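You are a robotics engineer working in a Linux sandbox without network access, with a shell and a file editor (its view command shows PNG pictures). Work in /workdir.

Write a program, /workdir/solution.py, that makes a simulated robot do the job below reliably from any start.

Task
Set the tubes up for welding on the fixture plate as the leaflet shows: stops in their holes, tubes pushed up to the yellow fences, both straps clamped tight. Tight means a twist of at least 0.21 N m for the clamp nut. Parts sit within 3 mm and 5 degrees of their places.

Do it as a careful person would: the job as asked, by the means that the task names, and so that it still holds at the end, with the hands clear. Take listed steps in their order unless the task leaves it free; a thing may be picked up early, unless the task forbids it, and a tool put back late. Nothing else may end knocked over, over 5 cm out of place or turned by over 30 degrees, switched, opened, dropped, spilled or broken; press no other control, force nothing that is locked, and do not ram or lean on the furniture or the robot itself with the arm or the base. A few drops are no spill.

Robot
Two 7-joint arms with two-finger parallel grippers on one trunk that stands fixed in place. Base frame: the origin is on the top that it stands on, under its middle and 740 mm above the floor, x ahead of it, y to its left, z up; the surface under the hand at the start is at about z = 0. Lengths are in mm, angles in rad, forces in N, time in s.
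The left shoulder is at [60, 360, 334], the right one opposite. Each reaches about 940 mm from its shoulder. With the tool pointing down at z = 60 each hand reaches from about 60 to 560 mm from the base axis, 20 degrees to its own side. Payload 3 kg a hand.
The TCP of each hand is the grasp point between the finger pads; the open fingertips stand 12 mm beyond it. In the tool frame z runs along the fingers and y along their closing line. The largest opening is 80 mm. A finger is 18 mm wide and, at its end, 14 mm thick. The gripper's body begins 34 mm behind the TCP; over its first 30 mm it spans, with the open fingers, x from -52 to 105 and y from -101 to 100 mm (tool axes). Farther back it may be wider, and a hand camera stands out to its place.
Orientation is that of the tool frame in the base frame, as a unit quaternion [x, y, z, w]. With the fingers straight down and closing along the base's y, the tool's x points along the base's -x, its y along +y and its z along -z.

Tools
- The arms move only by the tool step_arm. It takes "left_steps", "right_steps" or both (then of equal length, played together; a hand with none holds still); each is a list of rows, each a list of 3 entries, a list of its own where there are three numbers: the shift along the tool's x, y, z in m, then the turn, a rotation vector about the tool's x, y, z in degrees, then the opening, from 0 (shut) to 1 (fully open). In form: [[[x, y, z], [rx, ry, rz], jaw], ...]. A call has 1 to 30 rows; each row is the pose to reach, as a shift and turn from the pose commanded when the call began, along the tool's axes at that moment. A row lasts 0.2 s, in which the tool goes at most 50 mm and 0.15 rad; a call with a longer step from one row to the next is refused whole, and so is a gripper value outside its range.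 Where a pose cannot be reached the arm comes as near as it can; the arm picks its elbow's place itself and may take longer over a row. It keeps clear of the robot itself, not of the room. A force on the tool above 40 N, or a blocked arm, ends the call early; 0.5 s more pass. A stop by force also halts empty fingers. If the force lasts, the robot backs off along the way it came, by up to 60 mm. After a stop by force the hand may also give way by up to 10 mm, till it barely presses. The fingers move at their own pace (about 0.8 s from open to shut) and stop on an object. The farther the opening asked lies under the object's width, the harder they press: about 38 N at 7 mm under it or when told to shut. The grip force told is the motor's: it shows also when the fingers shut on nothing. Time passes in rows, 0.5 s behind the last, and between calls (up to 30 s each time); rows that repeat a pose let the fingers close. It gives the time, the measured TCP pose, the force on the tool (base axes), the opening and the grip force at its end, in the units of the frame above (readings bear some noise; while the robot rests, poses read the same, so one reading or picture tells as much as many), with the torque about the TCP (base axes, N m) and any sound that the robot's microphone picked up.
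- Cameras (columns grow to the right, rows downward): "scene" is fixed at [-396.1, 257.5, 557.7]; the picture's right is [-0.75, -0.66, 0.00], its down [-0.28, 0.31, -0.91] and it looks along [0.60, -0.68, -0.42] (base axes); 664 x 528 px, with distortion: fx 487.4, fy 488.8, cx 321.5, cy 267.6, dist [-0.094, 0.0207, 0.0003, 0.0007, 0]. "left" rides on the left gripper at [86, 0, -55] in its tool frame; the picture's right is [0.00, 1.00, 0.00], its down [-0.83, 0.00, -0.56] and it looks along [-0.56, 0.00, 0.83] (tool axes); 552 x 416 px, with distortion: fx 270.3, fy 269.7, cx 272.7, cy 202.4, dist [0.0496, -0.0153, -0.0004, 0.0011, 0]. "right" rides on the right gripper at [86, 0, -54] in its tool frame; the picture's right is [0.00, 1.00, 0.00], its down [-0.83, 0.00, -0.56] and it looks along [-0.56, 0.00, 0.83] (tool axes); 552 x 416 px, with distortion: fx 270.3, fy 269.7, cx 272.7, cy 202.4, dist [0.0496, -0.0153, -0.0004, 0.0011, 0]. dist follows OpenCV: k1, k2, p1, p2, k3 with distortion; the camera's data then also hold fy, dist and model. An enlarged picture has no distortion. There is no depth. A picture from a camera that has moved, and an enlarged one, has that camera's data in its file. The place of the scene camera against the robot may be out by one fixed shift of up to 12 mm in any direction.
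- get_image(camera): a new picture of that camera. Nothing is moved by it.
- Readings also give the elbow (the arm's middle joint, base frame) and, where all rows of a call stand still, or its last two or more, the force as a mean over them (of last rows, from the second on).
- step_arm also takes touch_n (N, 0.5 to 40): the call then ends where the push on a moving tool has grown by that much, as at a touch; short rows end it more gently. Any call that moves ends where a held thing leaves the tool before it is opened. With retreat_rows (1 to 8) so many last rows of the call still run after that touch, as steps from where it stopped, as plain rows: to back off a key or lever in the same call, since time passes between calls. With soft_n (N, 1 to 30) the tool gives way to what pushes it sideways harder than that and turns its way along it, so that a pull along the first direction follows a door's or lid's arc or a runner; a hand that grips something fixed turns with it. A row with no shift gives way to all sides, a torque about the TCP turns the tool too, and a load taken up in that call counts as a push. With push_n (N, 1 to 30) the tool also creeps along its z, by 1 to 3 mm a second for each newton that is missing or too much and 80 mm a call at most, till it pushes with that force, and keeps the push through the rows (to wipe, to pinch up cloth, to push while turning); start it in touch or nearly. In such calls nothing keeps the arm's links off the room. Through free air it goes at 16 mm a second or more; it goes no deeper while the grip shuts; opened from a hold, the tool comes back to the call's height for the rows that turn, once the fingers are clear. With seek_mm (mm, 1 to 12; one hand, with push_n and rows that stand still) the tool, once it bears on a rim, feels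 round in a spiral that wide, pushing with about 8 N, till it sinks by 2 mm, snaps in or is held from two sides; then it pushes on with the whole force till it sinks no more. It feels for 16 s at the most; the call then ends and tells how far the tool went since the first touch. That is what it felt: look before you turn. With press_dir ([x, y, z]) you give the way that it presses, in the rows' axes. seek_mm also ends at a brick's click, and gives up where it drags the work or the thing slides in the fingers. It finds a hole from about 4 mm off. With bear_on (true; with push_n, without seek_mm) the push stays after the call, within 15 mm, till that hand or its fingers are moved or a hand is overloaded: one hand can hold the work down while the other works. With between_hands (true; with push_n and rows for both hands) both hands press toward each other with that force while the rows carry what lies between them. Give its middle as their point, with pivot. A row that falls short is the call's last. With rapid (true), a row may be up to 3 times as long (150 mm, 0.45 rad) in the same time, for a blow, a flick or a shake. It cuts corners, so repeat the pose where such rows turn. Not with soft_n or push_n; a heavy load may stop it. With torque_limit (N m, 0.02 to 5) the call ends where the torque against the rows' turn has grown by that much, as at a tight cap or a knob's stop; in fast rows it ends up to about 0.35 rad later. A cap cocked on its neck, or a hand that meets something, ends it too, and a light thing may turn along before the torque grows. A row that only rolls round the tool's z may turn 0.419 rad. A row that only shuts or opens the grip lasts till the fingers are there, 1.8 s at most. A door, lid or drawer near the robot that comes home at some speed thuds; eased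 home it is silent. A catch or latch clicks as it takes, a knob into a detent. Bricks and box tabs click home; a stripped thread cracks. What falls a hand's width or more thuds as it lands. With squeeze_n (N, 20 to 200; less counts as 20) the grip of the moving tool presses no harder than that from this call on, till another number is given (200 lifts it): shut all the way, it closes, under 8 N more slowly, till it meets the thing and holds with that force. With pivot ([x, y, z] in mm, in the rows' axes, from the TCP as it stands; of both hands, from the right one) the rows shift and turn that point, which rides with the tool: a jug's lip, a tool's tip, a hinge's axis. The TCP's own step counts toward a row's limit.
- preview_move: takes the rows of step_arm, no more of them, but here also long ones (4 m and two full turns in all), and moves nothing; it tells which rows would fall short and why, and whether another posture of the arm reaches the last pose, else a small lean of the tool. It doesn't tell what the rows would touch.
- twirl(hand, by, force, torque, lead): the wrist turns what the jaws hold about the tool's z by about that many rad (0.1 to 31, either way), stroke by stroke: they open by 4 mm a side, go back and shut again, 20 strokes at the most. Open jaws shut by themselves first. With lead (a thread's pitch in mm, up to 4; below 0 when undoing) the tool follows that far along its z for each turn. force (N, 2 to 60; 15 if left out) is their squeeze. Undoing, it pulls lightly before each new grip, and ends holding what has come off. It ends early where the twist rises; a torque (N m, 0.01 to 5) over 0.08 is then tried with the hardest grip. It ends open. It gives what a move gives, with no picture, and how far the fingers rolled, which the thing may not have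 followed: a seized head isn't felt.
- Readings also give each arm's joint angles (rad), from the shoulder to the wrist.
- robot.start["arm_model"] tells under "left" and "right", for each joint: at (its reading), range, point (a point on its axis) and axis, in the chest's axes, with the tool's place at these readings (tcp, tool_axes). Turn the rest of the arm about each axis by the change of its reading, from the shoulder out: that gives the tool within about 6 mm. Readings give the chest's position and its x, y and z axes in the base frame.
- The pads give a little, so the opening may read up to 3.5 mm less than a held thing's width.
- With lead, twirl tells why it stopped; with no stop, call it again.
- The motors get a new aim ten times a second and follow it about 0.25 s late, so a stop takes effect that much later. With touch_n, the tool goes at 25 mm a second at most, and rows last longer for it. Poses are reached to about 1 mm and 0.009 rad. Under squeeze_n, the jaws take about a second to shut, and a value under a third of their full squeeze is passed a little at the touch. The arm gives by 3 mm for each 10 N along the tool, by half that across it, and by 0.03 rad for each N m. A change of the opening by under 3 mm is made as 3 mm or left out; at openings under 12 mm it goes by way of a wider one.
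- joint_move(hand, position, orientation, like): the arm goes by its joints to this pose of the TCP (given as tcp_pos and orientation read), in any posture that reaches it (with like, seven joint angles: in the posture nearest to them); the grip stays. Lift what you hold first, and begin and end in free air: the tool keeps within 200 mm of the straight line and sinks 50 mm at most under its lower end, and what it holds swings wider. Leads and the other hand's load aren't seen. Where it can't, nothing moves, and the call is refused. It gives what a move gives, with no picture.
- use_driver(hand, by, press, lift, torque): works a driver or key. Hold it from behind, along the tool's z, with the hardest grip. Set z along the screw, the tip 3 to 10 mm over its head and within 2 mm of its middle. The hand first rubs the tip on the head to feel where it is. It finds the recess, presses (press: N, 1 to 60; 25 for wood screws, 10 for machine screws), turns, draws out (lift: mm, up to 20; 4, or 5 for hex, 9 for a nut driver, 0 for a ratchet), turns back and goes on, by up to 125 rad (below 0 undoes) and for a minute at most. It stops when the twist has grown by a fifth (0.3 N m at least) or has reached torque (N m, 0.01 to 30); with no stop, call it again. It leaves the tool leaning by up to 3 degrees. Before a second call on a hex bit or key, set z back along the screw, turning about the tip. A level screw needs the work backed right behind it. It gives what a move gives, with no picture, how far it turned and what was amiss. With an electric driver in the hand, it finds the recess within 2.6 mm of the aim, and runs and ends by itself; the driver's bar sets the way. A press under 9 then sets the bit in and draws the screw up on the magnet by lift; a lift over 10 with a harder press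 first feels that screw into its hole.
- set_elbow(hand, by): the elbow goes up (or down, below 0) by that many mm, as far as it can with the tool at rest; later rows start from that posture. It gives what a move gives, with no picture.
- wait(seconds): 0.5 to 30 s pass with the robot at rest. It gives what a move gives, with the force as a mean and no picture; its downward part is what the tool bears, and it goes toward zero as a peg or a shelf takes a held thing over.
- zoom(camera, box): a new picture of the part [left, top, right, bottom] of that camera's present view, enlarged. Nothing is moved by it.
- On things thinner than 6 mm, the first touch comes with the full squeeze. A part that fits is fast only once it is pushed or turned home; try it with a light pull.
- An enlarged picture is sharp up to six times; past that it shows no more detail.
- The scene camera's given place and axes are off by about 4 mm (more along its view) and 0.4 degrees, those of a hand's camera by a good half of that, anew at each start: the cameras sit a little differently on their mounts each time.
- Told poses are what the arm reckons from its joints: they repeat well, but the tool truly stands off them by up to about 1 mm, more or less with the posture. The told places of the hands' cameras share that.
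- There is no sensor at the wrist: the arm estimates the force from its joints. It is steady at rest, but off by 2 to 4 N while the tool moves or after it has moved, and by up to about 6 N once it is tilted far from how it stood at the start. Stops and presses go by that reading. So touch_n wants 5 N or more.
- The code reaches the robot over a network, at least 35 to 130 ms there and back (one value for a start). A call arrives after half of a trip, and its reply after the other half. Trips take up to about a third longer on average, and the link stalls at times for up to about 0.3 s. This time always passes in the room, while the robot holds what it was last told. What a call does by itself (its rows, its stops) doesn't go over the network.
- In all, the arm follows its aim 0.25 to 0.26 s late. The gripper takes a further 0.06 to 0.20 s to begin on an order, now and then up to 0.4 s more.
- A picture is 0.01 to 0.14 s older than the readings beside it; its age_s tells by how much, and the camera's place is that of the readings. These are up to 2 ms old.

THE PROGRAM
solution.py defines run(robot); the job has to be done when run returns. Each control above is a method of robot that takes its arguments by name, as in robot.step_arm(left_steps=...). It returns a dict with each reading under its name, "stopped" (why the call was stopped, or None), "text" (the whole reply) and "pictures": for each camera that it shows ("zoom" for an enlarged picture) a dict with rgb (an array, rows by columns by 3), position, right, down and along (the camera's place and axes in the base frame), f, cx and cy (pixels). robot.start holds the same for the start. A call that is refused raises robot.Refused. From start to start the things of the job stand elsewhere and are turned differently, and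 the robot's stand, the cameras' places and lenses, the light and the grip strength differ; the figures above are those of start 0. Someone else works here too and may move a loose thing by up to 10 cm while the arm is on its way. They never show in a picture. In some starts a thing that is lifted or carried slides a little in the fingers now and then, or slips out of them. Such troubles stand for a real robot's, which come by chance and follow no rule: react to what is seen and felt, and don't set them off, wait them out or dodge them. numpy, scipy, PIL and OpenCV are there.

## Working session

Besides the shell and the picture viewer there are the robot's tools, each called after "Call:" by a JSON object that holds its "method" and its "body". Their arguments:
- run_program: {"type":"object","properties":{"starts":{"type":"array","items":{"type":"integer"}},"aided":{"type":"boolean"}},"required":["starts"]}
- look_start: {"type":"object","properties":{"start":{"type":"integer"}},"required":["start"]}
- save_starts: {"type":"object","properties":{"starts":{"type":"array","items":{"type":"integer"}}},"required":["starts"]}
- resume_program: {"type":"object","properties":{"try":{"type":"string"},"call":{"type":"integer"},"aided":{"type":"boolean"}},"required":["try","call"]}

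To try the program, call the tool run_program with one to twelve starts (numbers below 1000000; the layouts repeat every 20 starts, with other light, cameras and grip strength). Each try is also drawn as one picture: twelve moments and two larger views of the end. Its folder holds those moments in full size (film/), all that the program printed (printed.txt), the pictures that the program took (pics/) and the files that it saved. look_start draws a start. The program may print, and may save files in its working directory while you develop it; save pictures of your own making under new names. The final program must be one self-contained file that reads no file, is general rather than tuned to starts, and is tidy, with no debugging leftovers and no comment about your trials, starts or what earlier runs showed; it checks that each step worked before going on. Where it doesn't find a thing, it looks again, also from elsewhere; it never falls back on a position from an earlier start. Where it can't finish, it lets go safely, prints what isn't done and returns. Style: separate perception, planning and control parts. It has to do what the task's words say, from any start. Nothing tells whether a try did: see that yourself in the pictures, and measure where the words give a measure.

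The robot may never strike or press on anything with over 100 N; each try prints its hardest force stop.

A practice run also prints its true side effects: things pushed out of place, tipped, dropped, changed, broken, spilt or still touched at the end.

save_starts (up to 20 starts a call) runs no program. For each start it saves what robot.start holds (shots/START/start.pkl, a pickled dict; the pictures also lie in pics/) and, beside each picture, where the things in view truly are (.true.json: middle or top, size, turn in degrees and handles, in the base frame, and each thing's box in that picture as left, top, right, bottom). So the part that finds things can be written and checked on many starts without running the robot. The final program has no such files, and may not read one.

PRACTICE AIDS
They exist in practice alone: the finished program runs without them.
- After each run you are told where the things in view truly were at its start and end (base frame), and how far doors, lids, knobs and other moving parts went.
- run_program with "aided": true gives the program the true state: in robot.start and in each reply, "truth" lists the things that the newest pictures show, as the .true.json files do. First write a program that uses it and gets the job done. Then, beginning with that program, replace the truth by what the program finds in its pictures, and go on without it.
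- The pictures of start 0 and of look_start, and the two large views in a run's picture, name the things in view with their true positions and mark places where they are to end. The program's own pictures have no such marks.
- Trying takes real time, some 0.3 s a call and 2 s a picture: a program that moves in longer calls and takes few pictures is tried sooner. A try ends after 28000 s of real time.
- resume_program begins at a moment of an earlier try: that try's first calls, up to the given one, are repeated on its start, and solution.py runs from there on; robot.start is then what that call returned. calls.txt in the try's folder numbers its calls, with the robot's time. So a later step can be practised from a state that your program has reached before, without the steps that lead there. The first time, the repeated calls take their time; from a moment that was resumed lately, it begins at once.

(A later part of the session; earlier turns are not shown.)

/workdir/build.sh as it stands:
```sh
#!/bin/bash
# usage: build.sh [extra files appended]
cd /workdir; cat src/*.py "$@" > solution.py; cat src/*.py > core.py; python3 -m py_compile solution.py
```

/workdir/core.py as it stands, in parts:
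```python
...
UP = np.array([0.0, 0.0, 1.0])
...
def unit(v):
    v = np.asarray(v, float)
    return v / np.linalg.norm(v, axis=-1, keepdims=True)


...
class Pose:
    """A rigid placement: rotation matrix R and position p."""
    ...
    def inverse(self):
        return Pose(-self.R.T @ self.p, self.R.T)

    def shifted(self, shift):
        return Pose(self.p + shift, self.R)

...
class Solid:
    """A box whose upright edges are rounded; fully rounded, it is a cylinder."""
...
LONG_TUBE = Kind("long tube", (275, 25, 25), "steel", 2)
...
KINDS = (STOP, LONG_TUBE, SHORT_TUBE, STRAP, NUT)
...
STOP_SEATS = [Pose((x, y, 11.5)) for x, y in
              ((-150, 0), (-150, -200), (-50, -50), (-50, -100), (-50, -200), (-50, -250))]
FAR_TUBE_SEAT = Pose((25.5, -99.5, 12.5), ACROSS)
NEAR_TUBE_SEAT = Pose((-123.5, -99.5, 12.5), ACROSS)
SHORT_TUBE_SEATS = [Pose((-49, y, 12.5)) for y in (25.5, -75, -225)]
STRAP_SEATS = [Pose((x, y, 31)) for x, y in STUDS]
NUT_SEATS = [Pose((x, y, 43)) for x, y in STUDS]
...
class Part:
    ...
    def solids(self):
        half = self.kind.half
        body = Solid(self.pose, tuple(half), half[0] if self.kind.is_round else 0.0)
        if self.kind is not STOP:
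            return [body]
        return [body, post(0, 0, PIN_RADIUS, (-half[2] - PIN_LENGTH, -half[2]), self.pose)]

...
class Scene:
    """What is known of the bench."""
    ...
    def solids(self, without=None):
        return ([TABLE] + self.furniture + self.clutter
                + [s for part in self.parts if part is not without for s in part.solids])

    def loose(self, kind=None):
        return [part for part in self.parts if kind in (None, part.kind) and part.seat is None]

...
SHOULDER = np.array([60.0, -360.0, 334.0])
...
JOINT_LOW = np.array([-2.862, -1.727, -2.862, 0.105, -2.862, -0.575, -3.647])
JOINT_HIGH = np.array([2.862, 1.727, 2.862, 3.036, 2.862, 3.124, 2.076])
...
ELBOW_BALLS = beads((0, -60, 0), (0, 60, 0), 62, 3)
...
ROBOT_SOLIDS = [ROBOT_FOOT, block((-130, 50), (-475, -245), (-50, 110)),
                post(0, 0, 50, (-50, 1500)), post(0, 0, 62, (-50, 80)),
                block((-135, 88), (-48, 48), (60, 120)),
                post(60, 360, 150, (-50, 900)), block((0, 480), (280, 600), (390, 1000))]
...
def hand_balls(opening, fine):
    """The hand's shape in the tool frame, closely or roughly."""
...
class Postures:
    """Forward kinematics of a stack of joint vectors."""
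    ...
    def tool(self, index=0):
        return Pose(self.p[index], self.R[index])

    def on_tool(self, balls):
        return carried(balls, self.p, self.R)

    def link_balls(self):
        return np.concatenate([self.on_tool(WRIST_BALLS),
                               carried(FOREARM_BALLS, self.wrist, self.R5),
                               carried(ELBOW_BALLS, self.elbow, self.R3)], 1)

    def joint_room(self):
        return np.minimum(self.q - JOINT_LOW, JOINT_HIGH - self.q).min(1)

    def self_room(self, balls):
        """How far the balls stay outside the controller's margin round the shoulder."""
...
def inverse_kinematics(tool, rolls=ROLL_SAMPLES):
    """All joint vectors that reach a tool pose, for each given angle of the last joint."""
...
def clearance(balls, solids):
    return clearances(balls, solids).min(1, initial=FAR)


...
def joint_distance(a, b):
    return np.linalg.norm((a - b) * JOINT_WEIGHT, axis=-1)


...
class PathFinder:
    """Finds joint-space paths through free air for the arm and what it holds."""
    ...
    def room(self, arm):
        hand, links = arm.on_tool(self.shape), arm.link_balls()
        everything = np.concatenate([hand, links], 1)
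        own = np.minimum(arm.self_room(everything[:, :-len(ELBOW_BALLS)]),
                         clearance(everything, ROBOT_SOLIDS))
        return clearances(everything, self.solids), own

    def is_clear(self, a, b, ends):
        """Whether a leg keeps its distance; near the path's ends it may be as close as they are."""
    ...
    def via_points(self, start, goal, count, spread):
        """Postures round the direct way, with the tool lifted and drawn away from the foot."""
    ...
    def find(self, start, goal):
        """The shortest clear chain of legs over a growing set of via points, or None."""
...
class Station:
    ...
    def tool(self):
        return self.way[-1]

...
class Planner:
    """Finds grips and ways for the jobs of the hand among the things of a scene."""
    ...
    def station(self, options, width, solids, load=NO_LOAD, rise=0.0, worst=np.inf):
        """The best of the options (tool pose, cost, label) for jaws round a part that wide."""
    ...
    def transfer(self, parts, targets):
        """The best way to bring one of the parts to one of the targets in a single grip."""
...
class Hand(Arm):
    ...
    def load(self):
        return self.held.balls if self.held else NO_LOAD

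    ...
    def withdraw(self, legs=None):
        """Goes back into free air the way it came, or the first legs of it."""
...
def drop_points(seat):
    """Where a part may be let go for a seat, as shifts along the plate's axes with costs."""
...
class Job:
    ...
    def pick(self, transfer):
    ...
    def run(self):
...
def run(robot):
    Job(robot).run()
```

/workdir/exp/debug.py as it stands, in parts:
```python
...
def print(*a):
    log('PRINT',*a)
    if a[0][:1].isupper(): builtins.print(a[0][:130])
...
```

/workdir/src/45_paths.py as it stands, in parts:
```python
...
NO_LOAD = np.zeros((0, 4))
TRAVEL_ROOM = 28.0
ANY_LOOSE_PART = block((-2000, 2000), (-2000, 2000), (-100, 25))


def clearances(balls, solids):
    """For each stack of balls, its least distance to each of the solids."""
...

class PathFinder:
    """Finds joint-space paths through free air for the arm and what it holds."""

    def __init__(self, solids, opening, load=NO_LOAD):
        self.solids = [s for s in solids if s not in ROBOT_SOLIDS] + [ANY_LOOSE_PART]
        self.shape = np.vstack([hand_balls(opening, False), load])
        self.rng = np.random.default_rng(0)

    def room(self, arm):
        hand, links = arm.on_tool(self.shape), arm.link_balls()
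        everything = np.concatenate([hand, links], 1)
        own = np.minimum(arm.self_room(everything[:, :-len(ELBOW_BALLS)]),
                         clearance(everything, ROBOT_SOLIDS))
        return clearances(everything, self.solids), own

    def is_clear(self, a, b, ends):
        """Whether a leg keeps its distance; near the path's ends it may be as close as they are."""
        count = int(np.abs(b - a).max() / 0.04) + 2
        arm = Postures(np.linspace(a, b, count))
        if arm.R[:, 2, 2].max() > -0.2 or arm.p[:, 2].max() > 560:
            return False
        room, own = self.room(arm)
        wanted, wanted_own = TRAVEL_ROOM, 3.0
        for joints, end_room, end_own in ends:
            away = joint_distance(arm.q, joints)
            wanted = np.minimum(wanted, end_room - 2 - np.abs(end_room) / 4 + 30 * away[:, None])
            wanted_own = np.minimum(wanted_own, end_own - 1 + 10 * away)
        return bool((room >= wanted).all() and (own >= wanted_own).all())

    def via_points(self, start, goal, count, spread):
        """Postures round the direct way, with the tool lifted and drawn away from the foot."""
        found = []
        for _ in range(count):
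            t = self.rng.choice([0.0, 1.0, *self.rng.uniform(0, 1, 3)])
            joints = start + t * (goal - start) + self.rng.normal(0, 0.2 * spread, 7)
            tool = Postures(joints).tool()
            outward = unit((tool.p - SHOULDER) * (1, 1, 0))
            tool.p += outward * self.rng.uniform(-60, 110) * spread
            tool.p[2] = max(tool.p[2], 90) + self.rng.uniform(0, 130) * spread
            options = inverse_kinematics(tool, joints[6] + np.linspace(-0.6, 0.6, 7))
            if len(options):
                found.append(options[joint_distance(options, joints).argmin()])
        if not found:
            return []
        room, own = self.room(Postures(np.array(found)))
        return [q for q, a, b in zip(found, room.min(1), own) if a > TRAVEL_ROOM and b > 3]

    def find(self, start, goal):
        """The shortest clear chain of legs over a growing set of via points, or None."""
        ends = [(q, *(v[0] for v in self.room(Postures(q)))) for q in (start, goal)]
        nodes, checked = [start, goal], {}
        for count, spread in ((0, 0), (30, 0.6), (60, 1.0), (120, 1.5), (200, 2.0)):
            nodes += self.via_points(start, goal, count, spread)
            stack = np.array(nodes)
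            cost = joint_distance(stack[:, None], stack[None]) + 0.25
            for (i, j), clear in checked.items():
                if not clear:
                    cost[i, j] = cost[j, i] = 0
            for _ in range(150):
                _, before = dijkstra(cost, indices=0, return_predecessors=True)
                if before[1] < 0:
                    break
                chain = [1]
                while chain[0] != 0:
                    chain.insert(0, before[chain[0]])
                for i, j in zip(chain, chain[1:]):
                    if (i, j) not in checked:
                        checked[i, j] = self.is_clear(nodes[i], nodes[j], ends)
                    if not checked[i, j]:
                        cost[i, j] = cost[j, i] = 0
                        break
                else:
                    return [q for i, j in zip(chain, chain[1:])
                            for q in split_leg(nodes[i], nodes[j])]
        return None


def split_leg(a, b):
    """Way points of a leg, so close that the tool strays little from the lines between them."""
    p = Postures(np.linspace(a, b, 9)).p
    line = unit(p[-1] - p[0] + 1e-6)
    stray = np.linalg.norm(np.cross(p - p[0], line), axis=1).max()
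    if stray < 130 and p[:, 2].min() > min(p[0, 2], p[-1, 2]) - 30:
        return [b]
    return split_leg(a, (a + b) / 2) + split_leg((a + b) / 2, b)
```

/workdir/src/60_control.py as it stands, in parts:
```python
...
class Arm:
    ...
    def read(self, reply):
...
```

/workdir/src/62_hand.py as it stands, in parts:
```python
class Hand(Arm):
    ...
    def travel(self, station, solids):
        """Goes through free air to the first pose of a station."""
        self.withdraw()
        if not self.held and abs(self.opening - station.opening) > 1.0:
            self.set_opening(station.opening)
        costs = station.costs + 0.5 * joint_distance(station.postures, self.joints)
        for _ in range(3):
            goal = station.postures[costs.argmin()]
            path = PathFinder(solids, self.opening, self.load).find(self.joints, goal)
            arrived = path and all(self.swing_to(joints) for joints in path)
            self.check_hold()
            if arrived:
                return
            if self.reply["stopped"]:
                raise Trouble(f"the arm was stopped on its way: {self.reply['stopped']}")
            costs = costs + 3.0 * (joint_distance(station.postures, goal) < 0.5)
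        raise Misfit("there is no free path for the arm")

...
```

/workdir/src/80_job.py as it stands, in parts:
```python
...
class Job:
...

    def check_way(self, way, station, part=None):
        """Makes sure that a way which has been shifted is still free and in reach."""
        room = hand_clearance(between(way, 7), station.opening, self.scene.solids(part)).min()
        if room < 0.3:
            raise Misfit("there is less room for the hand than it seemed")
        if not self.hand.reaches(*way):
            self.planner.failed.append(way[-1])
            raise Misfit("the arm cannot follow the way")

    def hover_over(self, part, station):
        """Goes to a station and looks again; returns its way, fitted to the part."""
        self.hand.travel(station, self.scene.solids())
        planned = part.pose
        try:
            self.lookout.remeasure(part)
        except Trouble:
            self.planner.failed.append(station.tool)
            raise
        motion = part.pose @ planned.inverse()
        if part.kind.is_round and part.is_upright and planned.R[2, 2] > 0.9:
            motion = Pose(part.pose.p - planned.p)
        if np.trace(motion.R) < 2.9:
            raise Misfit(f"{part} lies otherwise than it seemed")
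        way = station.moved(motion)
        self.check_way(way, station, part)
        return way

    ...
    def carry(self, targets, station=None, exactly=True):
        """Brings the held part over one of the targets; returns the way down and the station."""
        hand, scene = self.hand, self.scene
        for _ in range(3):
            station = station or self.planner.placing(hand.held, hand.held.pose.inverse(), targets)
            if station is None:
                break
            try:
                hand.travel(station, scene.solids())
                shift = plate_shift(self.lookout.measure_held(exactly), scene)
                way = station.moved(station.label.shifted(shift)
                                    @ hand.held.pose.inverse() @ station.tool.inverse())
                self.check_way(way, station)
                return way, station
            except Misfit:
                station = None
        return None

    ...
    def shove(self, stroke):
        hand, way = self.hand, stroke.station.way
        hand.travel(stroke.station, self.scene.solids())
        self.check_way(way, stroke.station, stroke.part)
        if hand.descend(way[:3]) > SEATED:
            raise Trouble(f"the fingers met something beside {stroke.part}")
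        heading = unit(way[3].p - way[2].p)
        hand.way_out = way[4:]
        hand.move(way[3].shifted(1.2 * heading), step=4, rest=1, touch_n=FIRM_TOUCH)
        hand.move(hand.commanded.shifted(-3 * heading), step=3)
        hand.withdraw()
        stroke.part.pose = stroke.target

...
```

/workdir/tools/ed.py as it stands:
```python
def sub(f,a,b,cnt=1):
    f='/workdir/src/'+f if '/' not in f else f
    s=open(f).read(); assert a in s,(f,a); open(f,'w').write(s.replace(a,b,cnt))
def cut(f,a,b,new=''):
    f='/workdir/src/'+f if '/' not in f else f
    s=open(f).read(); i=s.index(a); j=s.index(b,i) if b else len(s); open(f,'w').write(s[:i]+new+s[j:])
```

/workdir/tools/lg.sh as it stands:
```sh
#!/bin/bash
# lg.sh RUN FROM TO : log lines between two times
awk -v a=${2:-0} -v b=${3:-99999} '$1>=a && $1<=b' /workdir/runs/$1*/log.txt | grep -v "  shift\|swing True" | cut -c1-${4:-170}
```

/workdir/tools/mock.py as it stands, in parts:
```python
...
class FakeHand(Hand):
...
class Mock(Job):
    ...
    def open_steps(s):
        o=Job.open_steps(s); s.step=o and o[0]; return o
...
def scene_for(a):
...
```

```bash
cd /workdir
tools/lg.sh 029_start41 330 470 190 | grep -v "settle"; grep -n "check_way\|Misfit" exp/debug.py | head; grep -n "preview" runs/029_start41/calls.txt | tail -3 | cut -c1-200
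```

```text
 337   descend gap 0.0 off [0.06 0.11] cmd [-0.16 -0.01  0.19] deg 0.19 F [-1.2  0.1  1.4] 
 339   play True [ 369.8 -511.6   39.4] want [ 369.61 -510.01   39.09] F [-2.1 -4.9  0.7] 
 347   inspect v30 long tube [-22.03  -0.37  -0.  ] deg 0.30
 347 shove the long tube at (368, -365) [22.03  0.13 -0.  ] (338,-390,39.1 y0 p0) cost 1.2
 360   descend gap -0.4 off [ 0.25 -0.11] cmd [-0.15 -0.08 -0.11] deg 0.36 F [-1.5  0.9  1.2] 
 362   play True [ 368.6 -390.    39. ] want [ 370.27 -389.69   39.09] F [-8.4  2.   1.1] 
 372   inspect v31 long tube [-0.08 -0.81  0.  ] deg -0.22
 372 == put_in long tube [-123.5  -99.5   12.5] ck8
 372 pick the long tube at (525, -2) cost 0.4 0.5 0.9 (513,-3,20.1 y-177 p0) -> (269,-386,40.1 y-89 p0) open 41.0 35.0
 384   descend gap 0.2 off [ 0.96 -0.21] cmd [0.24 0.01 0.09] deg 0.21 F [-0.5  0.9  0.9] 
 387   picked w 25.2 F [-0.7 -0.2 -2.8]
 387 PRINT Looking again: the long tube cannot be put in with this grip.
 418   held v33 m 1.00 s 0.33 d [-0.    0.23 -0.7 ] deg [ 0.03  0.21 -0.06] sd [0.6  0.63]
 423   descend gap 0.7 off [ 0.22 -0.35] cmd [-0.22  0.15  0.14] deg 0.41 F [-0.2 -0.2  0. ] 
 448   review v39 True lo(0.0,-0.6,0.2)
 448 stock v39 18s [0, 1, 3, 2, 2] plate [ 364.84 -265.09   20.09] clutter []
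 448 == put_in long tube [-123.5  -99.5   12.5] ck9
 448 pick the long tube at (430, -24) cost 0.4 0.3 0.9 (418,-23,20.1 y179 p0) -> (269,-386,40.1 y-89 p0) open 41.0 35.0
 470   descend gap 0.0 off [-0.59 -0.48] cmd [-0.42 -0.22  0.49] deg 0.41 F [-1.   0.6  2.1] 
348:348 825.4 s preview_move
369:369 874.7 s preview_move
376:376 913.8 s preview_move
```

```bash
cd /workdir; export OMP_NUM_THREADS=1 OPENBLAS_NUM_THREADS=1; awk '$2>=380 && $2<=420' runs/029_start41/calls.txt | cut -c1-150 | head -30; (timeout 280 python tools/mock.py -p 10 > /tmp/a.txt &); timeout 280 python tools/mock.py -p 1 | cut -c1-300; sleep 20; cut -c1-300 /tmp/a.txt
```

```text
207 382.5 s step_arm
208 383.9 s step_arm
209 385.4 s step_arm
210 387.0 s step_arm
211 418.4 s joint_move
212 418.5 s get_image
213 418.6 s preview_move
```

```bash
cd /workdir; export OMP_NUM_THREADS=1 OPENBLAS_NUM_THREADS=1; cat > tools/ck.py <<'E'
import sys,pickle,time,glob; sys.path.insert(0,'/workdir'); sys.path.insert(0,'/workdir/tools')
import core; from core import *
np.set_printoptions(precision=2,suppress=True,linewidth=170)
_SEATS=STOP_SEATS+[FAR_TUBE_SEAT,NEAR_TUBE_SEAT]+SHORT_TUBE_SEATS+STRAP_SEATS+NUT_SEATS
def ck(run,n):
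    d=pickle.load(open(glob.glob(f'/workdir/runs/{run}*')[0]+f'/ck{n}.pkl','rb')); sc=Scene(); S=lambda l:[Solid(Pose(*p),h,r) for p,h,r in l]
    sc.plate=Pose(*d['plate']); sc.furniture=S(d['furniture']); sc.clutter=S(d['clutter']); sc.bench=d['bench']; sc.bare=d['bare']
    sc.parts=[Part(KINDS[k],Pose(*p),None if s is None else _SEATS[s],*dn) for k,p,s,*dn in d['parts']]
    return sc
def _pitch(t): return round(float(np.degrees(np.arccos(-t.R[2,2].clip(-1,1))*np.sign(t.R[2,0]))))
def tl(t): return '(%.0f,%.0f,%.0f y%d p%d)'%(*t.p,np.degrees(np.arctan2(-t.R[0,1],t.R[1,1])),_pitch(t))
def targets(sc,seat): return [(sc.plate@seat.shifted(s),c) for s,c in drop_points(seat)]
E
cat > /tmp/p.py <<'E'
from ck import *
sc=ck('029_start41',8); pl=Planner(sc); t=pl.transfer(sc.loose(LONG_TUBE),targets(sc,NEAR_TUBE_SEAT)); sc.parts.remove(t.part)
a=t.pick.postures[t.pick.costs.argmin()]; load=Part(LONG_TUBE,t.grip.tool.inverse()).balls
pf=PathFinder(sc.solids(),25,load); print(tl(t.pick.way[0]),a,tl(t.place.way[0]))
for k in np.argsort(t.place.costs)[:40:8]:
    q=t.place.postures[k]; r,o=pf.room(Postures(q)); t0=time.time(); print(q,t.place.costs[k].round(1),r.min().round(1),o,end=' '); p=pf.find(a,q); print(p and len(p),'%.0fs'%(time.time()-t0))
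E
PYTHONPATH=tools timeout 250 python /tmp/p.py
```

```text
Traceback (most recent call last):
  File "/tmp/p.py", line 2, in <module>
    sc=ck('029_start41',8); pl=Planner(sc); t=pl.transfer(sc.loose(LONG_TUBE),targets(sc,NEAR_TUBE_SEAT)); sc.parts.remove(t.part)
       ^^
NameError: name 'ck' is not defined
```

```bash
cd /workdir; export OMP_NUM_THREADS=1 OPENBLAS_NUM_THREADS=1; ls /tmp/ck.py; mv /tmp/ck.py /tmp/ck_old.py; PYTHONPATH=tools timeout 250 python /tmp/p.py
```

```text
/tmp/ck.pyTraceback (most recent call last):
  File "/tmp/p.py", line 1, in <module>
    from ck import *
  File "/workdir/tools/ck.py", line 2, in <module>
    import core; from core import *
    ^^^^^^^^^^^
  File "/workdir/core.py", line 11, in <module>
    import cv2
ModuleNotFoundError: No module named 'cv2'
```

```bash
cd /workdir; export OMP_NUM_THREADS=1 OPENBLAS_NUM_THREADS=1; sed -i '1s#.*#import sys; sys.path.insert(0,"/workdir/tools"); from ck import *#' /tmp/p.py; timeout 250 python /tmp/p.py
```

```text
(513,-3,75 y-177 p0) [ 0.63  0.5   0.04  2.11 -0.04  0.53 -2.49] (269,-386,95 y-89 p0)
[-1.12  0.13  1.14  2.79  2.75 -0.32 -1.19] 0.9 30.1 [0.96] None 9s
[-1.46  0.41  1.62  2.92  2.08 -0.48 -0.39] 1.7 30.1 [0.96] None 7s
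```

```bash
cd /workdir; export OMP_NUM_THREADS=1 OPENBLAS_NUM_THREADS=1; cat >> /tmp/p.py <<'E'
E
python - <<'E'
s=open('/tmp/p.py').read().split('for k in')[0]
s+='''
q=t.place.postures[t.place.costs.argmin()]
def parts(q):
    arm=Postures(q); hand,links=arm.on_tool(pf.shape),arm.link_balls(); n=len(hand_balls(25,False))
    return np.r_[arm.self_room(hand[:,:n]),arm.self_room(hand[:,n:]),arm.self_room(links[:,:-3]),clearance(hand[:,:n],ROBOT_SOLIDS),clearance(hand[:,n:],ROBOT_SOLIDS),clearance(links,ROBOT_SOLIDS),pf.room(arm)[0].min()]
print(parts(q)); tool=Postures(q).tool(); ends=[(x,*(v[0] for v in pf.room(Postures(x)))) for x in (a,q)]
for out,up in ((30,20),(60,40),(100,60),(150,100),(0,60),(0,120)):
    o=inverse_kinematics(tool.shifted(out*unit((tool.p-SHOULDER)*(1,1,0))+up*UP),q[6]+np.linspace(-1,1,21)); x=o[joint_distance(o,q).argmin()]
    print(out,up,x,parts(x),pf.is_clear(x,q,ends),pf.is_clear(a,x,ends))
for s in np.linspace(0,1,9): x=a+s*(q-a); print(tl(Postures(x).tool()),parts(x))
'''
open('/tmp/p2.py','w').write(s)
E
timeout 250 python /tmp/p2.py
```

```text
(513,-3,75 y-177 p0) [ 0.63  0.5   0.04  2.11 -0.04  0.53 -2.49] (269,-386,95 y-89 p0)
[ 22.17 116.92  30.09   0.96  80.    80.    30.07]
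30 20 [-1.18  0.14  1.17  2.69  2.81 -0.41 -1.29] [ 25.87 146.75  55.6   31.44  80.    80.    27.  ] False False
60 40 [-1.22  0.18  1.21  2.6   2.8  -0.51 -1.29] [ 38.28 176.5   83.88  65.35  80.    80.    47.  ] False FalseTraceback (most recent call last):
  File "/tmp/p2.py", line 12, in <module>
    o=inverse_kinematics(tool.shifted(out*unit((tool.p-SHOULDER)*(1,1,0))+up*UP),q[6]+np.linspace(-1,1,21)); x=o[joint_distance(o,q).argmin()]
                                                                                                                 ~~~~~~~~~~~~~~~~~~~~~~~~~~^^
ValueError: attempt to get argmin of an empty sequence
```

```bash
cd /workdir; export OMP_NUM_THREADS=1 OPENBLAS_NUM_THREADS=1; cat > tools/rec.py <<'E'
# records the path problems of mock runs: rec.py layouts -> /tmp/paths/L.pkl
import sys,os; sys.path.insert(0,'/workdir/tools')
import mock; from mock import *
os.makedirs('/tmp/paths',exist_ok=True); old=FakeHand.travel
def travel(s,st,solids):
    s.withdraw(); a=s.joints; old(s,st,solids); P.append((a,s.joints,[(x.pose.p,x.pose.R,x.half,x.rounding) for x in solids if x not in ROBOT_SOLIDS],s.opening if not s.held else s.held.kind.width,s.load,s.held and s.held.kind.name))
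FakeHand.travel=travel
for a in sys.argv[1:]:
    P=[]; mock.t0=time.time(); mock.J=J=Mock(scene_for(a)); J.run(); pickle.dump(P,open(f'/tmp/paths/{a}.pkl','wb')); print(a,len(P),not J.open_steps(),end='; ',flush=True)
E
cat > tools/pb.py <<'E'
# benchmark of the path finder on recorded problems
import sys; sys.path.insert(0,'/workdir/tools')
from ck import *
tot=0;N=0;L=0
for a in sys.argv[1:]:
    for k,(q0,q1,S,o,load,name) in enumerate(pickle.load(open(f'/tmp/paths/{a}.pkl','rb'))):
        t=time.time(); p=PathFinder([Solid(Pose(p,R),h,r) for p,R,h,r in S],o,load).find(q0,q1); t=time.time()-t; tot+=t; N+=1
        if p: L+=np.abs(np.diff([q0]+p,axis=0)).max(1).sum()
        if not p or t>8: print(a,k,name,tl(Postures(q0).tool()),'q5 %.1f'%q0[4],tl(Postures(q1).tool()),'q5 %.1f'%q1[4],bool(p),'%.0fs'%t,flush=True)
print('n',N,'time %.0f'%tot,'mean length %.2f'%(L/N))
E
(timeout 280 python tools/rec.py 1 2 4 5 10 12 > /tmp/a.txt &) ; timeout 280 python tools/rec.py 0 6 14 15 16 18; sleep 5; cat /tmp/a.txt; (timeout 280 python tools/pb.py 1 2 4 5 10 12 > /tmp/a.txt &) ; timeout 280 python tools/pb.py 0 6 14 15 16 18; sleep 5; cat /tmp/a.txt
```

```text
0 58 True; 6 56 True; 14 56 True; 15 61 True; 16 58 True; 18 59 True; 1 57 True; 2 56 True; 4 57 True; 5 58 True; 10 60 True; 12 58 True; 15 22 long tube (348,2,75 y-5 p0) q5 -0.6 (270,-386,95 y-90 p0) q5 2.8 False 9s
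16 6 None (315,-215,92 y29 p0) q5 2.6 (60,-579,84 y-45 p0) q5 -2.3 False 1s
16 10 None (314,-366,92 y45 p-15) q5 -2.2 (96,-628,84 y-60 p-15) q5 -2.3 False 1s
18 12 None (63,-627,73 y-45 p-15) q5 2.7 (75,-617,74 y45 p54) q5 -2.4 False 2s
n 348 time 32 mean length 2.42
1 22 long tube (513,-3,75 y-178 p0) q5 -0.5 (270,-386,95 y-90 p0) q5 2.8 False 11s
2 20 long tube (386,4,75 y-172 p0) q5 -0.5 (270,-386,95 y-90 p0) q5 2.8 False 8s
5 20 long tube (371,15,75 y170 p0) q5 -0.4 (270,-386,95 y-90 p0) q5 2.8 False 7s
```

```bash
cd /workdir; export OMP_NUM_THREADS=1 OPENBLAS_NUM_THREADS=1; cat > /tmp/p3.py <<'E'
import sys; sys.path.insert(0,'/workdir/tools')
from ck import *
from collections import Counter
for a,k in (('16',6),('16',10),('18',12),('1',22)):
    q0,q1,S,o,load,name=pickle.load(open(f'/tmp/paths/{a}.pkl','rb'))[k]
    pf=PathFinder([Solid(Pose(p,R),h,r) for p,R,h,r in S],o,load); ends=[(q,*(v[0] for v in pf.room(Postures(q)))) for q in (q0,q1)]
    V=pf.via_points(q0,q1,200,1.0); print(a,k,q0,q1,[(e[1].min().round(),e[2].round()) for e in ends],len(V),sum(pf.is_clear(q0,v,ends) for v in V),sum(pf.is_clear(v,q1,ends) for v in V), Postures(np.array([q0,q1])).R[:,2,2])
E
timeout 250 python /tmp/p3.py
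```

```text
16 6 [-0.09  0.3   0.74  2.53  2.65 -0.43 -2.59] [-0.51  0.26 -1.31  2.84 -2.31 -0.34  1.31] [(np.float64(21.0), np.float64(74.0)), (np.float64(22.0), np.float64(11.0))] 52 43 1 [-1. -1.]
16 10 [-1.35  0.14  0.82  2.86 -2.22 -0.19  0.91] [ 0.16 -0.2  -2.04  2.86 -2.27 -0.02  1.41] [(np.float64(27.0), np.float64(28.0)), (np.float64(17.0), np.float64(14.0))] 36 36 0 [-0.97 -0.97]
18 12 [ 0.42 -0.28 -2.03  2.73  2.71 -0.13 -3.59] [ 0.56  1.12 -1.18  2.79 -2.39 -0.15  1.11] [(np.float64(33.0), np.float64(46.0)), (np.float64(30.0), np.float64(14.0))] 48 13 26 [-0.97 -0.59]
1 22 [ 0.16  0.57  0.49  2.09 -0.48  0.59 -2.19] [-1.12  0.13  1.13  2.79  2.75 -0.32 -1.19] [(np.float64(30.0), np.float64(80.0)), (np.float64(30.0), np.float64(1.0))] 66 28 0 [-1. -1.]
```

```bash
cd /workdir; export OMP_NUM_THREADS=1 OPENBLAS_NUM_THREADS=1; python - <<'E'
exec(open('tools/ed.py').read())
cut('45_paths.py',"    def find(self, start, goal):","def split_leg",'''    def escape(self, joints):
        """Postures that lead step by step from a cramped one to where there is more room."""
        chain = []
        for _ in range(6):
            arm = Postures(joints + self.rng.normal(0, 0.08, (60, 7)))
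            room, own = self.room(arm)
            joints = arm.q[np.min([room.min(1) - 15, own, 250 * arm.joint_room()], 0).argmax()]
            chain.append(joints)
        return chain

    def chain(self, nodes, checked, ends):
        """The shortest chain of clear legs from the first node to the second, or None."""
        stack = np.array(nodes)
        length = joint_distance(stack[:, None], stack[None])
        cost = 0.25 + length + 0.1 * length ** 2
        for (i, j), clear in checked.items():
            cost[i, j] = cost[j, i] = cost[i, j] * clear
        for _ in range(4 * len(nodes)):
            _, before = dijkstra(cost, indices=0, return_predecessors=True)
            if before[1] < 0:
                return None
            chain = [1]
            while chain[0] != 0:
                chain.insert(0, before[chain[0]])
            for i, j in zip(chain, chain[1:]):
                if (i, j) not in checked:
                    checked[i, j] = self.is_clear(nodes[i], nodes[j], ends)
                if not checked[i, j]:
                    cost[i, j] = cost[j, i] = 0
                    break
            else:
                return [nodes[k] for k in chain]
        return None

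    def find(self, start, goal):
        """Way points of a clear path over a growing set of via points, or None."""
        ends = [(q, *(v[0] for v in self.room(Postures(q)))) for q in (start, goal)]
        nodes, checked, outside = [start, goal], {}, (start, goal)
        for count, spread in ((0, 0), (30, 0.6), (60, 1.0), (90, 0.7), (120, 1.5), (160, 2.0)):
            if count >= 60:
                escapes = self.escape(start), self.escape(goal)
                nodes += escapes[0] + escapes[1]
                outside = escapes[0][-1], escapes[1][-1]
            nodes += self.via_points(*outside, count, spread)
            chain = self.chain(nodes, checked, ends)
            if chain:
                return [q for a, b in zip(chain, chain[1:]) for q in split_leg(a, b)]
        return None


''')
sub('45_paths.py',"        cost = 0.25 + length + 0.1 * length ** 2\n","        cost = 0.25 + length + 0.1 * length ** 2 * (len(nodes) > 40)\n")
E
./build.sh exp/debug.py; (timeout 280 python tools/pb.py 1 2 4 5 10 12 > /tmp/a.txt &) ; timeout 280 python tools/pb.py 0 6 14 15 16 18; sleep 5; cat /tmp/a.txt
```

```text
15 6 None (315,-315,92 y30 p0) q5 2.4 (27,-670,84 y0 p0) q5 1.0 True 10s
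16 6 None (315,-215,92 y29 p0) q5 2.6 (60,-579,84 y-45 p0) q5 -2.3 False 8s
16 10 None (314,-366,92 y45 p-15) q5 -2.2 (96,-628,84 y-60 p-15) q5 -2.3 False 6s
18 12 None (63,-627,73 y-45 p-15) q5 2.7 (75,-617,74 y45 p54) q5 -2.4 False 8s
n 348 time 58 mean length 2.43
n 346 time 34 mean length 2.66
```

```bash
cd /workdir; export OMP_NUM_THREADS=1 OPENBLAS_NUM_THREADS=1; python - <<'E'
exec(open('tools/ed.py').read())
sub('45_paths.py',"""            tool = Postures(joints).tool()
            outward""","""            if self.rng.random() < 0.3 * spread:
                joints[[3, 5]] += self.rng.uniform(0, 1, 2) * (UNFOLDED - joints[[3, 5]])
            tool = Postures(joints).tool()
            outward""")
sub('45_paths.py',"TRAVEL_ROOM = 28.0\n","TRAVEL_ROOM = 28.0\nUNFOLDED = np.array([1.9, 1.3])      # angles of the elbow and of the wrist\n")
E
./build.sh exp/debug.py; (timeout 280 python tools/pb.py 1 2 4 5 10 12 > /tmp/a.txt &) ; timeout 280 python tools/pb.py 0 6 14 15 16 18; sleep 3; cat /tmp/a.txt; python - <<'E'
import sys; sys.path.insert(0,'/workdir/tools')
from ck import *
for a,k in (('16',10),):
    q0,q1,S,o,load,name=pickle.load(open(f'/tmp/paths/{a}.pkl','rb'))[k]
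    pf=PathFinder([Solid(Pose(p,R),h,r) for p,R,h,r in S],o,load); ends=[(q,*(v[0] for v in pf.room(Postures(q)))) for q in (q0,q1)]
    ch=[q1]+pf.escape(q1)
    for x,y in zip(ch,ch[1:]):
        r,w=pf.room(Postures(y)); print(y,tl(Postures(y).tool()),r.min().round(),r.argmin(),w.round(),pf.is_clear(x,y,ends))
E
```

```text
15 7 stop (27,-670,84 y0 p0) q5 0.9 (315,-365,92 y29 p0) q5 2.6 True 10s
15 22 long tube (348,2,75 y-5 p0) q5 -0.6 (270,-386,95 y-90 p0) q5 2.8 False 11s
16 6 None (315,-215,92 y29 p0) q5 2.6 (60,-579,84 y-45 p0) q5 -2.3 False 9s
16 20 long tube (300,104,75 y-177 p0) q5 -0.2 (262,-274,95 y89 p0) q5 -2.7 True 8s
18 12 None (63,-627,73 y-45 p-15) q5 2.7 (75,-617,74 y45 p54) q5 -2.4 False 8s
n 348 time 72 mean length 2.45
1 22 long tube (513,-3,75 y-178 p0) q5 -0.5 (270,-386,95 y-90 p0) q5 2.8 False 22s
2 20 long tube (386,4,75 y-172 p0) q5 -0.5 (270,-386,95 y-90 p0) q5 2.8 False 13s
5 20 long tube (371,15,75 y170 p0) q5 -0.4 (270,-386,95 y-90 p0) q5 2.8 False 12s
10 22 long tube (417,6,75 y173 p0) q5 -0.5 (270,-386,95 y-90 p0) q5 2.8 False 13s
[ 0.21 -0.16 -2.34  2.88 -2.27 -0.03  1.36] (26,-605,71 y-70 p-11) 31.0 42 [14.] True
[ 0.22 -0.06 -2.44  2.84 -2.34 -0.08  1.31] (-25,-612,86 y-68 p-13) 41.0 12 [26.] True
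[ 0.15 -0.02 -2.7   2.76 -2.28 -0.12  1.18] (-142,-603,112 y-83 p-17) 49.0 12 [32.] True
[ 0.04 -0.05 -2.68  2.73 -2.2  -0.13  1.05] (-171,-597,113 y-86 p-18) 56.0 12 [41.] True
[-0.1  -0.13 -2.65  2.64 -2.31 -0.17  1.09] (-211,-581,113 y-88 p-19) 68.0 42 [67.] True
[-0.18  0.   -2.61  2.62 -2.25 -0.14  1.03] (-266,-574,156 y-91 p-26) 78.0 12 [80.] True
```

```bash
cd /workdir; export OMP_NUM_THREADS=1 OPENBLAS_NUM_THREADS=1; python - <<'E'
exec(open('tools/ed.py').read())
cut('45_paths.py',"class PathFinder:","def split_leg",'''class PathFinder:
    """Finds a joint-space path through free air for the arm and what it holds."""

    def __init__(self, solids, opening, load, start, goal):
        self.solids = [s for s in solids if s not in ROBOT_SOLIDS] + [ANY_LOOSE_PART]
        self.shape = np.vstack([hand_balls(opening, False), load])
        self.start, self.goal = start, goal
        self.ends = [(q, *(v[0] for v in self.room(Postures(q)))) for q in (start, goal)]
        self.rng = np.random.default_rng(0)

    def room(self, arm):
        everything = np.concatenate([arm.on_tool(self.shape), arm.link_balls()], 1)
        own = np.minimum(arm.self_room(everything[:, :-len(ELBOW_BALLS)]),
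                         clearance(everything, ROBOT_SOLIDS))
        return clearances(everything, self.solids), own

    def allowed(self, joints):
        """Which postures keep their distance; near the path's ends, as much as those do."""
        arm = Postures(joints)
        room, own = self.room(arm)
        wanted, wanted_own = TRAVEL_ROOM, 3.0
        for end, end_room, end_own in self.ends:
            away = joint_distance(arm.q, end)
            wanted = np.minimum(wanted, 0.7 * end_room - 3 + 20 * away[:, None])
            wanted_own = np.minimum(wanted_own, end_own - 1 + 10 * away)
        return ((room >= wanted).all(1) & (own >= wanted_own) & (arm.joint_room() > 0.02)
                & (arm.R[:, 2, 2] < -0.2) & (arm.p[:, 2] < 560))

    @staticmethod
    def line(a, b):
        return np.linspace(a, b, int(np.abs(b - a).max() / 0.04) + 2)[1:]

    def is_clear(self, a, b):
        line = self.line(a, b)
        return self.allowed(line[::-5]).all() and self.allowed(line).all()

    def random_posture(self, spread):
        """One near the direct way, with the arm unfolded more or less."""
        joints = self.start + np.clip(self.rng.uniform(-0.3, 1.3), 0, 1) * (self.goal - self.start)
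        joints[[3, 5]] += self.rng.uniform(-0.5, 1, 2).clip(0) * (UNFOLDED - joints[[3, 5]])
        return np.clip(joints + self.rng.normal(0, spread, 7), JOINT_LOW + 0.1, JOINT_HIGH - 0.1)

    def via_points(self, count):
        """Postures round the direct way, with the tool lifted and drawn away from the foot."""
        found = [self.start]
        for _ in range(count):
            joints = self.random_posture(0.15)
            tool = Postures(joints).tool()
            tool.p += unit((tool.p - SHOULDER) * (1, 1, 0)) * self.rng.uniform(-40, 80)
            tool.p[2] = max(tool.p[2], 90) + self.rng.uniform(0, 100)
            options = inverse_kinematics(tool, joints[6] + np.linspace(-0.6, 0.6, 7))
            if len(options):
                found.append(options[joint_distance(options, joints).argmin()])
        return list(np.array(found)[self.allowed(np.array(found))][1:])

    def grow(self, tree, target):
        """Extends a tree of branches toward a posture; True if it gets there."""
        branch = tree[joint_distance(np.array([b[-1] for b in tree]), target).argmin()]
        line = self.line(branch[-1], target)
        for begin in range(0, len(line), 8):
            piece = line[begin:begin + 8]
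            free = np.cumprod(self.allowed(piece)).sum()
            if free:
                branch = branch + [piece[free - 1]]
                tree.append(branch)
            if free < len(piece):
                return False
        return True

    def explore(self):
        """Grows trees from both ends till they meet; returns the postures on the way."""
        one, other = [[self.start]], [[self.goal]]
        for _ in range(EXPLORATIONS):
            one, other = sorted((other, one), key=len) if self.rng.random() < 0.7 else (other, one)
            self.grow(one, self.random_posture(self.rng.uniform(0.1, 0.9)))
            if self.grow(other, one[-1][-1]):
                return one[-1][1:] + other[-1][1:-1]
        return []

    def shortest(self, vias):
        """The shortest chain of clear legs over some of the via points, or None."""
        nodes, checked = np.array([self.start, self.goal] + vias), {}
        cost = joint_distance(nodes[:, None], nodes[None]) + 0.25
        while True:
            _, before = dijkstra(cost, indices=0, return_predecessors=True)
            if before[1] < 0:
                return None
            chain = [1]
            while chain[0] != 0:
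                chain.insert(0, before[chain[0]])
            for i, j in zip(chain, chain[1:]):
                if (i, j) not in checked:
                    checked[i, j] = self.is_clear(nodes[i], nodes[j])
                if not checked[i, j]:
                    cost[i, j] = cost[j, i] = 0
                    break
            else:
                return [q for i, j in zip(chain, chain[1:]) for q in split_leg(nodes[i], nodes[j])]

    def find(self):
        """The way points of a clear path, or None."""
        return (self.shortest([]) or self.shortest(self.via_points(40))
                or self.shortest(self.explore()))


''')
sub('45_paths.py',"TRAVEL_ROOM = 28.0\n","TRAVEL_ROOM = 28.0\nEXPLORATIONS = 1200\n")
sub('62_hand.py',"PathFinder(solids, self.opening, self.load).find(self.joints, goal)","PathFinder(solids, self.opening, self.load, self.joints, goal).find()")
s=open('tools/pb.py').read().replace("o,load).find(q0,q1)","o,load,q0,q1).find()"); open('tools/pb.py','w').write(s)
E
./build.sh exp/debug.py; (timeout 280 python tools/pb.py 1 2 4 5 10 12 > /tmp/a.txt &) ; timeout 280 python tools/pb.py 0 6 14 15 16 18; sleep 3; cat /tmp/a.txt
```

```text
n 348 time 29 mean length 2.51
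n 346 time 25 mean length 2.70
```

```bash
cd /workdir; export OMP_NUM_THREADS=1 OPENBLAS_NUM_THREADS=1; python - <<'E'
exec(open('tools/ed.py').read())
sub('45_paths.py',"0.7 * end_room - 3 + 20 * away[:, None]","end_room - 3 - 0.3 * abs(end_room) + 20 * away[:, None]")
sub('80_job.py','''    def check_way(self''','''    def go_to(self, station):
        try:
            self.hand.travel(station, self.scene.solids())
        except Misfit:
            self.planner.failed.append(station.tool)
            raise

    def check_way(self''')
sub('80_job.py',"        self.hand.travel(station, self.scene.solids())\n        planned","        self.go_to(station)\n        planned")
sub('80_job.py',"hand.travel(station, scene.solids())","self.go_to(station)")
sub('80_job.py',"hand.travel(stroke.station, self.scene.solids())","self.go_to(stroke.station)")
E
grep -n "put_in short" runs/029_start44/log.txt | head -4 | cut -c1-80; awk '/put_in short tube \[ -49.  -225/{f=1} f' runs/029_start44/log.txt | grep -v "  shift\|settle" | head -24 | cut -c1-185
```

```text
94: 384 == put_in short tube [-49.   25.5  12.5] ck9
103: 420 == put_in short tube [-49.  -75.   12.5] ck10
111: 451 == put_in short tube [ -49.  -225.    12.5] ck11
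172: 745 == put_in short tube [ -49.  -225.    12.5] ck12
 451 == put_in short tube [ -49.  -225.    12.5] ck11
 451 freeing the short tube at (485, -421) Stroke the short tube at (485, -421) 6s
 451 drag the short tube at (485, -421) [  8.82 119.68   0.  ] (485,-421,37.0 y-4 p0) cost 0.2
 464   play False [ 483.4 -422.4   37.9] want [ 482.82 -422.07   37.02] F [-1.9  0.8  2.5] in row 4 : changed by as much as was asked
 465   play True [ 483.6 -421.6   37.5] want [ 482.82 -422.07   37.02] F [-1.5 -0.5  5.1] 
 465   descend gap 0.5 off [0.29 0.43] cmd [-0.49 -0.03  0.01] deg 0.17 F [-1.5 -0.5  5.1] 
 466   bear True {} [ 483.5 -421.6   37.5] F [-2.42  1.11 10.89] 
 473   bear True {} [ 493.2 -303.8   37.8] F [-2.1 -1.4 12.9] 
 474 pick the short tube at (493, -302) cost 1.4 0.2 2.0 (494,-278,20.0 y-92 p0) -> (339,-690,40.0 y179 p0) open 41.0 41.0
 483   descend gap 0.1 off [0.2  0.41] cmd [0.3  0.39 0.01] deg 0.47 F [-0.7  1.1  0.8] 
 486   picked w 25.2 F [-1.4  0.6 -1.9]
 491   held v42 m 0.81 s 0.34 d [0.26 0.19 0.96] deg [ 0.03 -0.3  -0.07] sd [0.55 0.77]
 496   descend gap 2.2 off [ 0.22 -0.66] cmd [-0.22 -0.44  0.29] deg 0.64 F [-1.6  2.2  4.4] 
 507   inspect v43 short tube [-1.41 -1.22 -0.  ] deg -0.38
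 507 shove the short tube at (315, -440) [ 0.01  1.23 -0.  ] (337,-476,46.0 y179 p0) cost 1.7
 518   descend gap -0.1 off [-0.27 -0.34] cmd [-0.03  0.24  0.21] deg 0.16 F [-1.1  0.4  0.7] 
 520   play True [ 337.2 -465.6   46. ] want [ 337.28 -464.74   46.01] F [-0.8 -3.7 -0.1] 
 529   inspect v44 short tube [-0.96 -0.32 -0.  ] deg -0.03
 535   inspect v45 long tube [-2.64  0.97 -0.  ] deg -0.17
 535 shove the long tube at (239, -563) [ 2.65 -0.02  0.  ] (209,-563,39.0 y0 p0) cost 0.2
 547   descend gap -0.0 off [-0.15 -0.2 ] cmd [-0.25 -0.2  -0.39] deg 0.21 F [-2.4 -0.2  0.6] 
 549   play True [ 219.7 -562.5   38.7] want [ 221.4  -562.88   39.01] F [-12.4  -0.2   2. ] 
 558   inspect v46 long tube [-0.63  0.81 -0.  ] deg -0.12
 571   review v49 False lo(0.0,-1.3,0.2) lo(-0.7,0.0,0.0) sh(-0.1,-0.5,0.1) sh(0.0,1.1,0.1)
```

```bash
cd /workdir; export OMP_NUM_THREADS=1 OPENBLAS_NUM_THREADS=1; python tools/dv.py 029_start44 46 49 ; awk '$1>=571 && $1<=800' runs/029_start44/log.txt | grep -v "  shift" | cut -c1-150 | head -24
```

```text
 571   review v49 False lo(0.0,-1.3,0.2) lo(-0.7,0.0,0.0) sh(-0.1,-0.5,0.1) sh(0.0,1.1,0.1)
 571 PRINT Looking again: a part has left its place.
 600   review v55 True lo(-0.5,0.0,0.1) lo(-0.2,0.1,0.2) sh(0.3,0.8,0.2) sh(0.3,2.0,0.1)
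 600 stock v55 12s [0, 0, 1, 3, 2] plate [ 365.53 -464.9    20.01] clutter []
 629   review v61 True lo(-0.5,-0.0,0.3) lo(-0.3,0.1,0.2) sh(-0.2,0.6,0.1) sh(0.6,2.2,0.1)
 629 stock v61 22s [0, 0, 1, 2, 2] plate [ 365.53 -464.9    20.01] clutter []
 650   inspect v62 long tube [-2.09 -2.01  0.  ] deg 0.36
 650 shove the long tube at (389, -566) [-0.01  2.    0.  ] (389,-727,48.9 y-179 p30) cost 4.2
 659   descend gap 0.1 off [ 0.04 -0.31] cmd [-0.04  0.21 -0.1 ] deg 0.49 F [-1.7  0.8  1.4] 
 660   play True [ 388.8 -716.4   48.7] want [ 389.03 -714.79   48.9 ] F [-2.1 -4.4 -1.3] 
 666   inspect v63 long tube [-1.38 -1.38  0.  ] deg 0.22
 666 shove the long tube at (389, -566) [1.38 0.   0.  ] (354,-566,39.0 y90 p0) cost 0.1
 679   descend gap -0.3 off [ 0.59 -0.22] cmd [-0.09  0.22 -0.09] deg 0.34 F [-1.6  0.8  1.8] 
 680   play True [ 363.5 -566.    39. ] want [ 365.39 -565.87   39.01] F [-8.9  0.1  3.5] 
 690   inspect v64 long tube [-1.56 -1.4   0.  ] deg 0.30
 690 shove the long tube at (389, -566) [1.56 0.   0.  ] (354,-566,39.0 y90 p0) cost 0.1
 703   descend gap -0.1 off [ 0.27 -0.36] cmd [-0.07  0.05  0.51] deg 0.19 F [-1.3  0.9  0.9] 
 704   play True [ 363.2 -566.    39. ] want [ 365.39 -565.92   39.01] F [-9.5  1.9  3.1] 
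 714   inspect v65 long tube [-1.75 -1.43  0.  ] deg 0.35
 714 shove the long tube at (389, -566) [1.76 0.   0.  ] (353,-566,39.0 y90 p0) cost 0.1
 726   descend gap 0.2 off [0.17 0.21] cmd [-0.07 -0.1   0.41] deg 0.16 F [-2.9  0.6  2. ] 
 728   play True [ 363.3 -565.6   38.8] want [ 365.39 -565.97   39.01] F [-10.2  -1.    2.6] 
 738   inspect v66 long tube [-1.73 -1.23  0.  ] deg 0.35
 745   inspect v67 long tube [-0.93  0.86 -0.  ] deg -0.10
```

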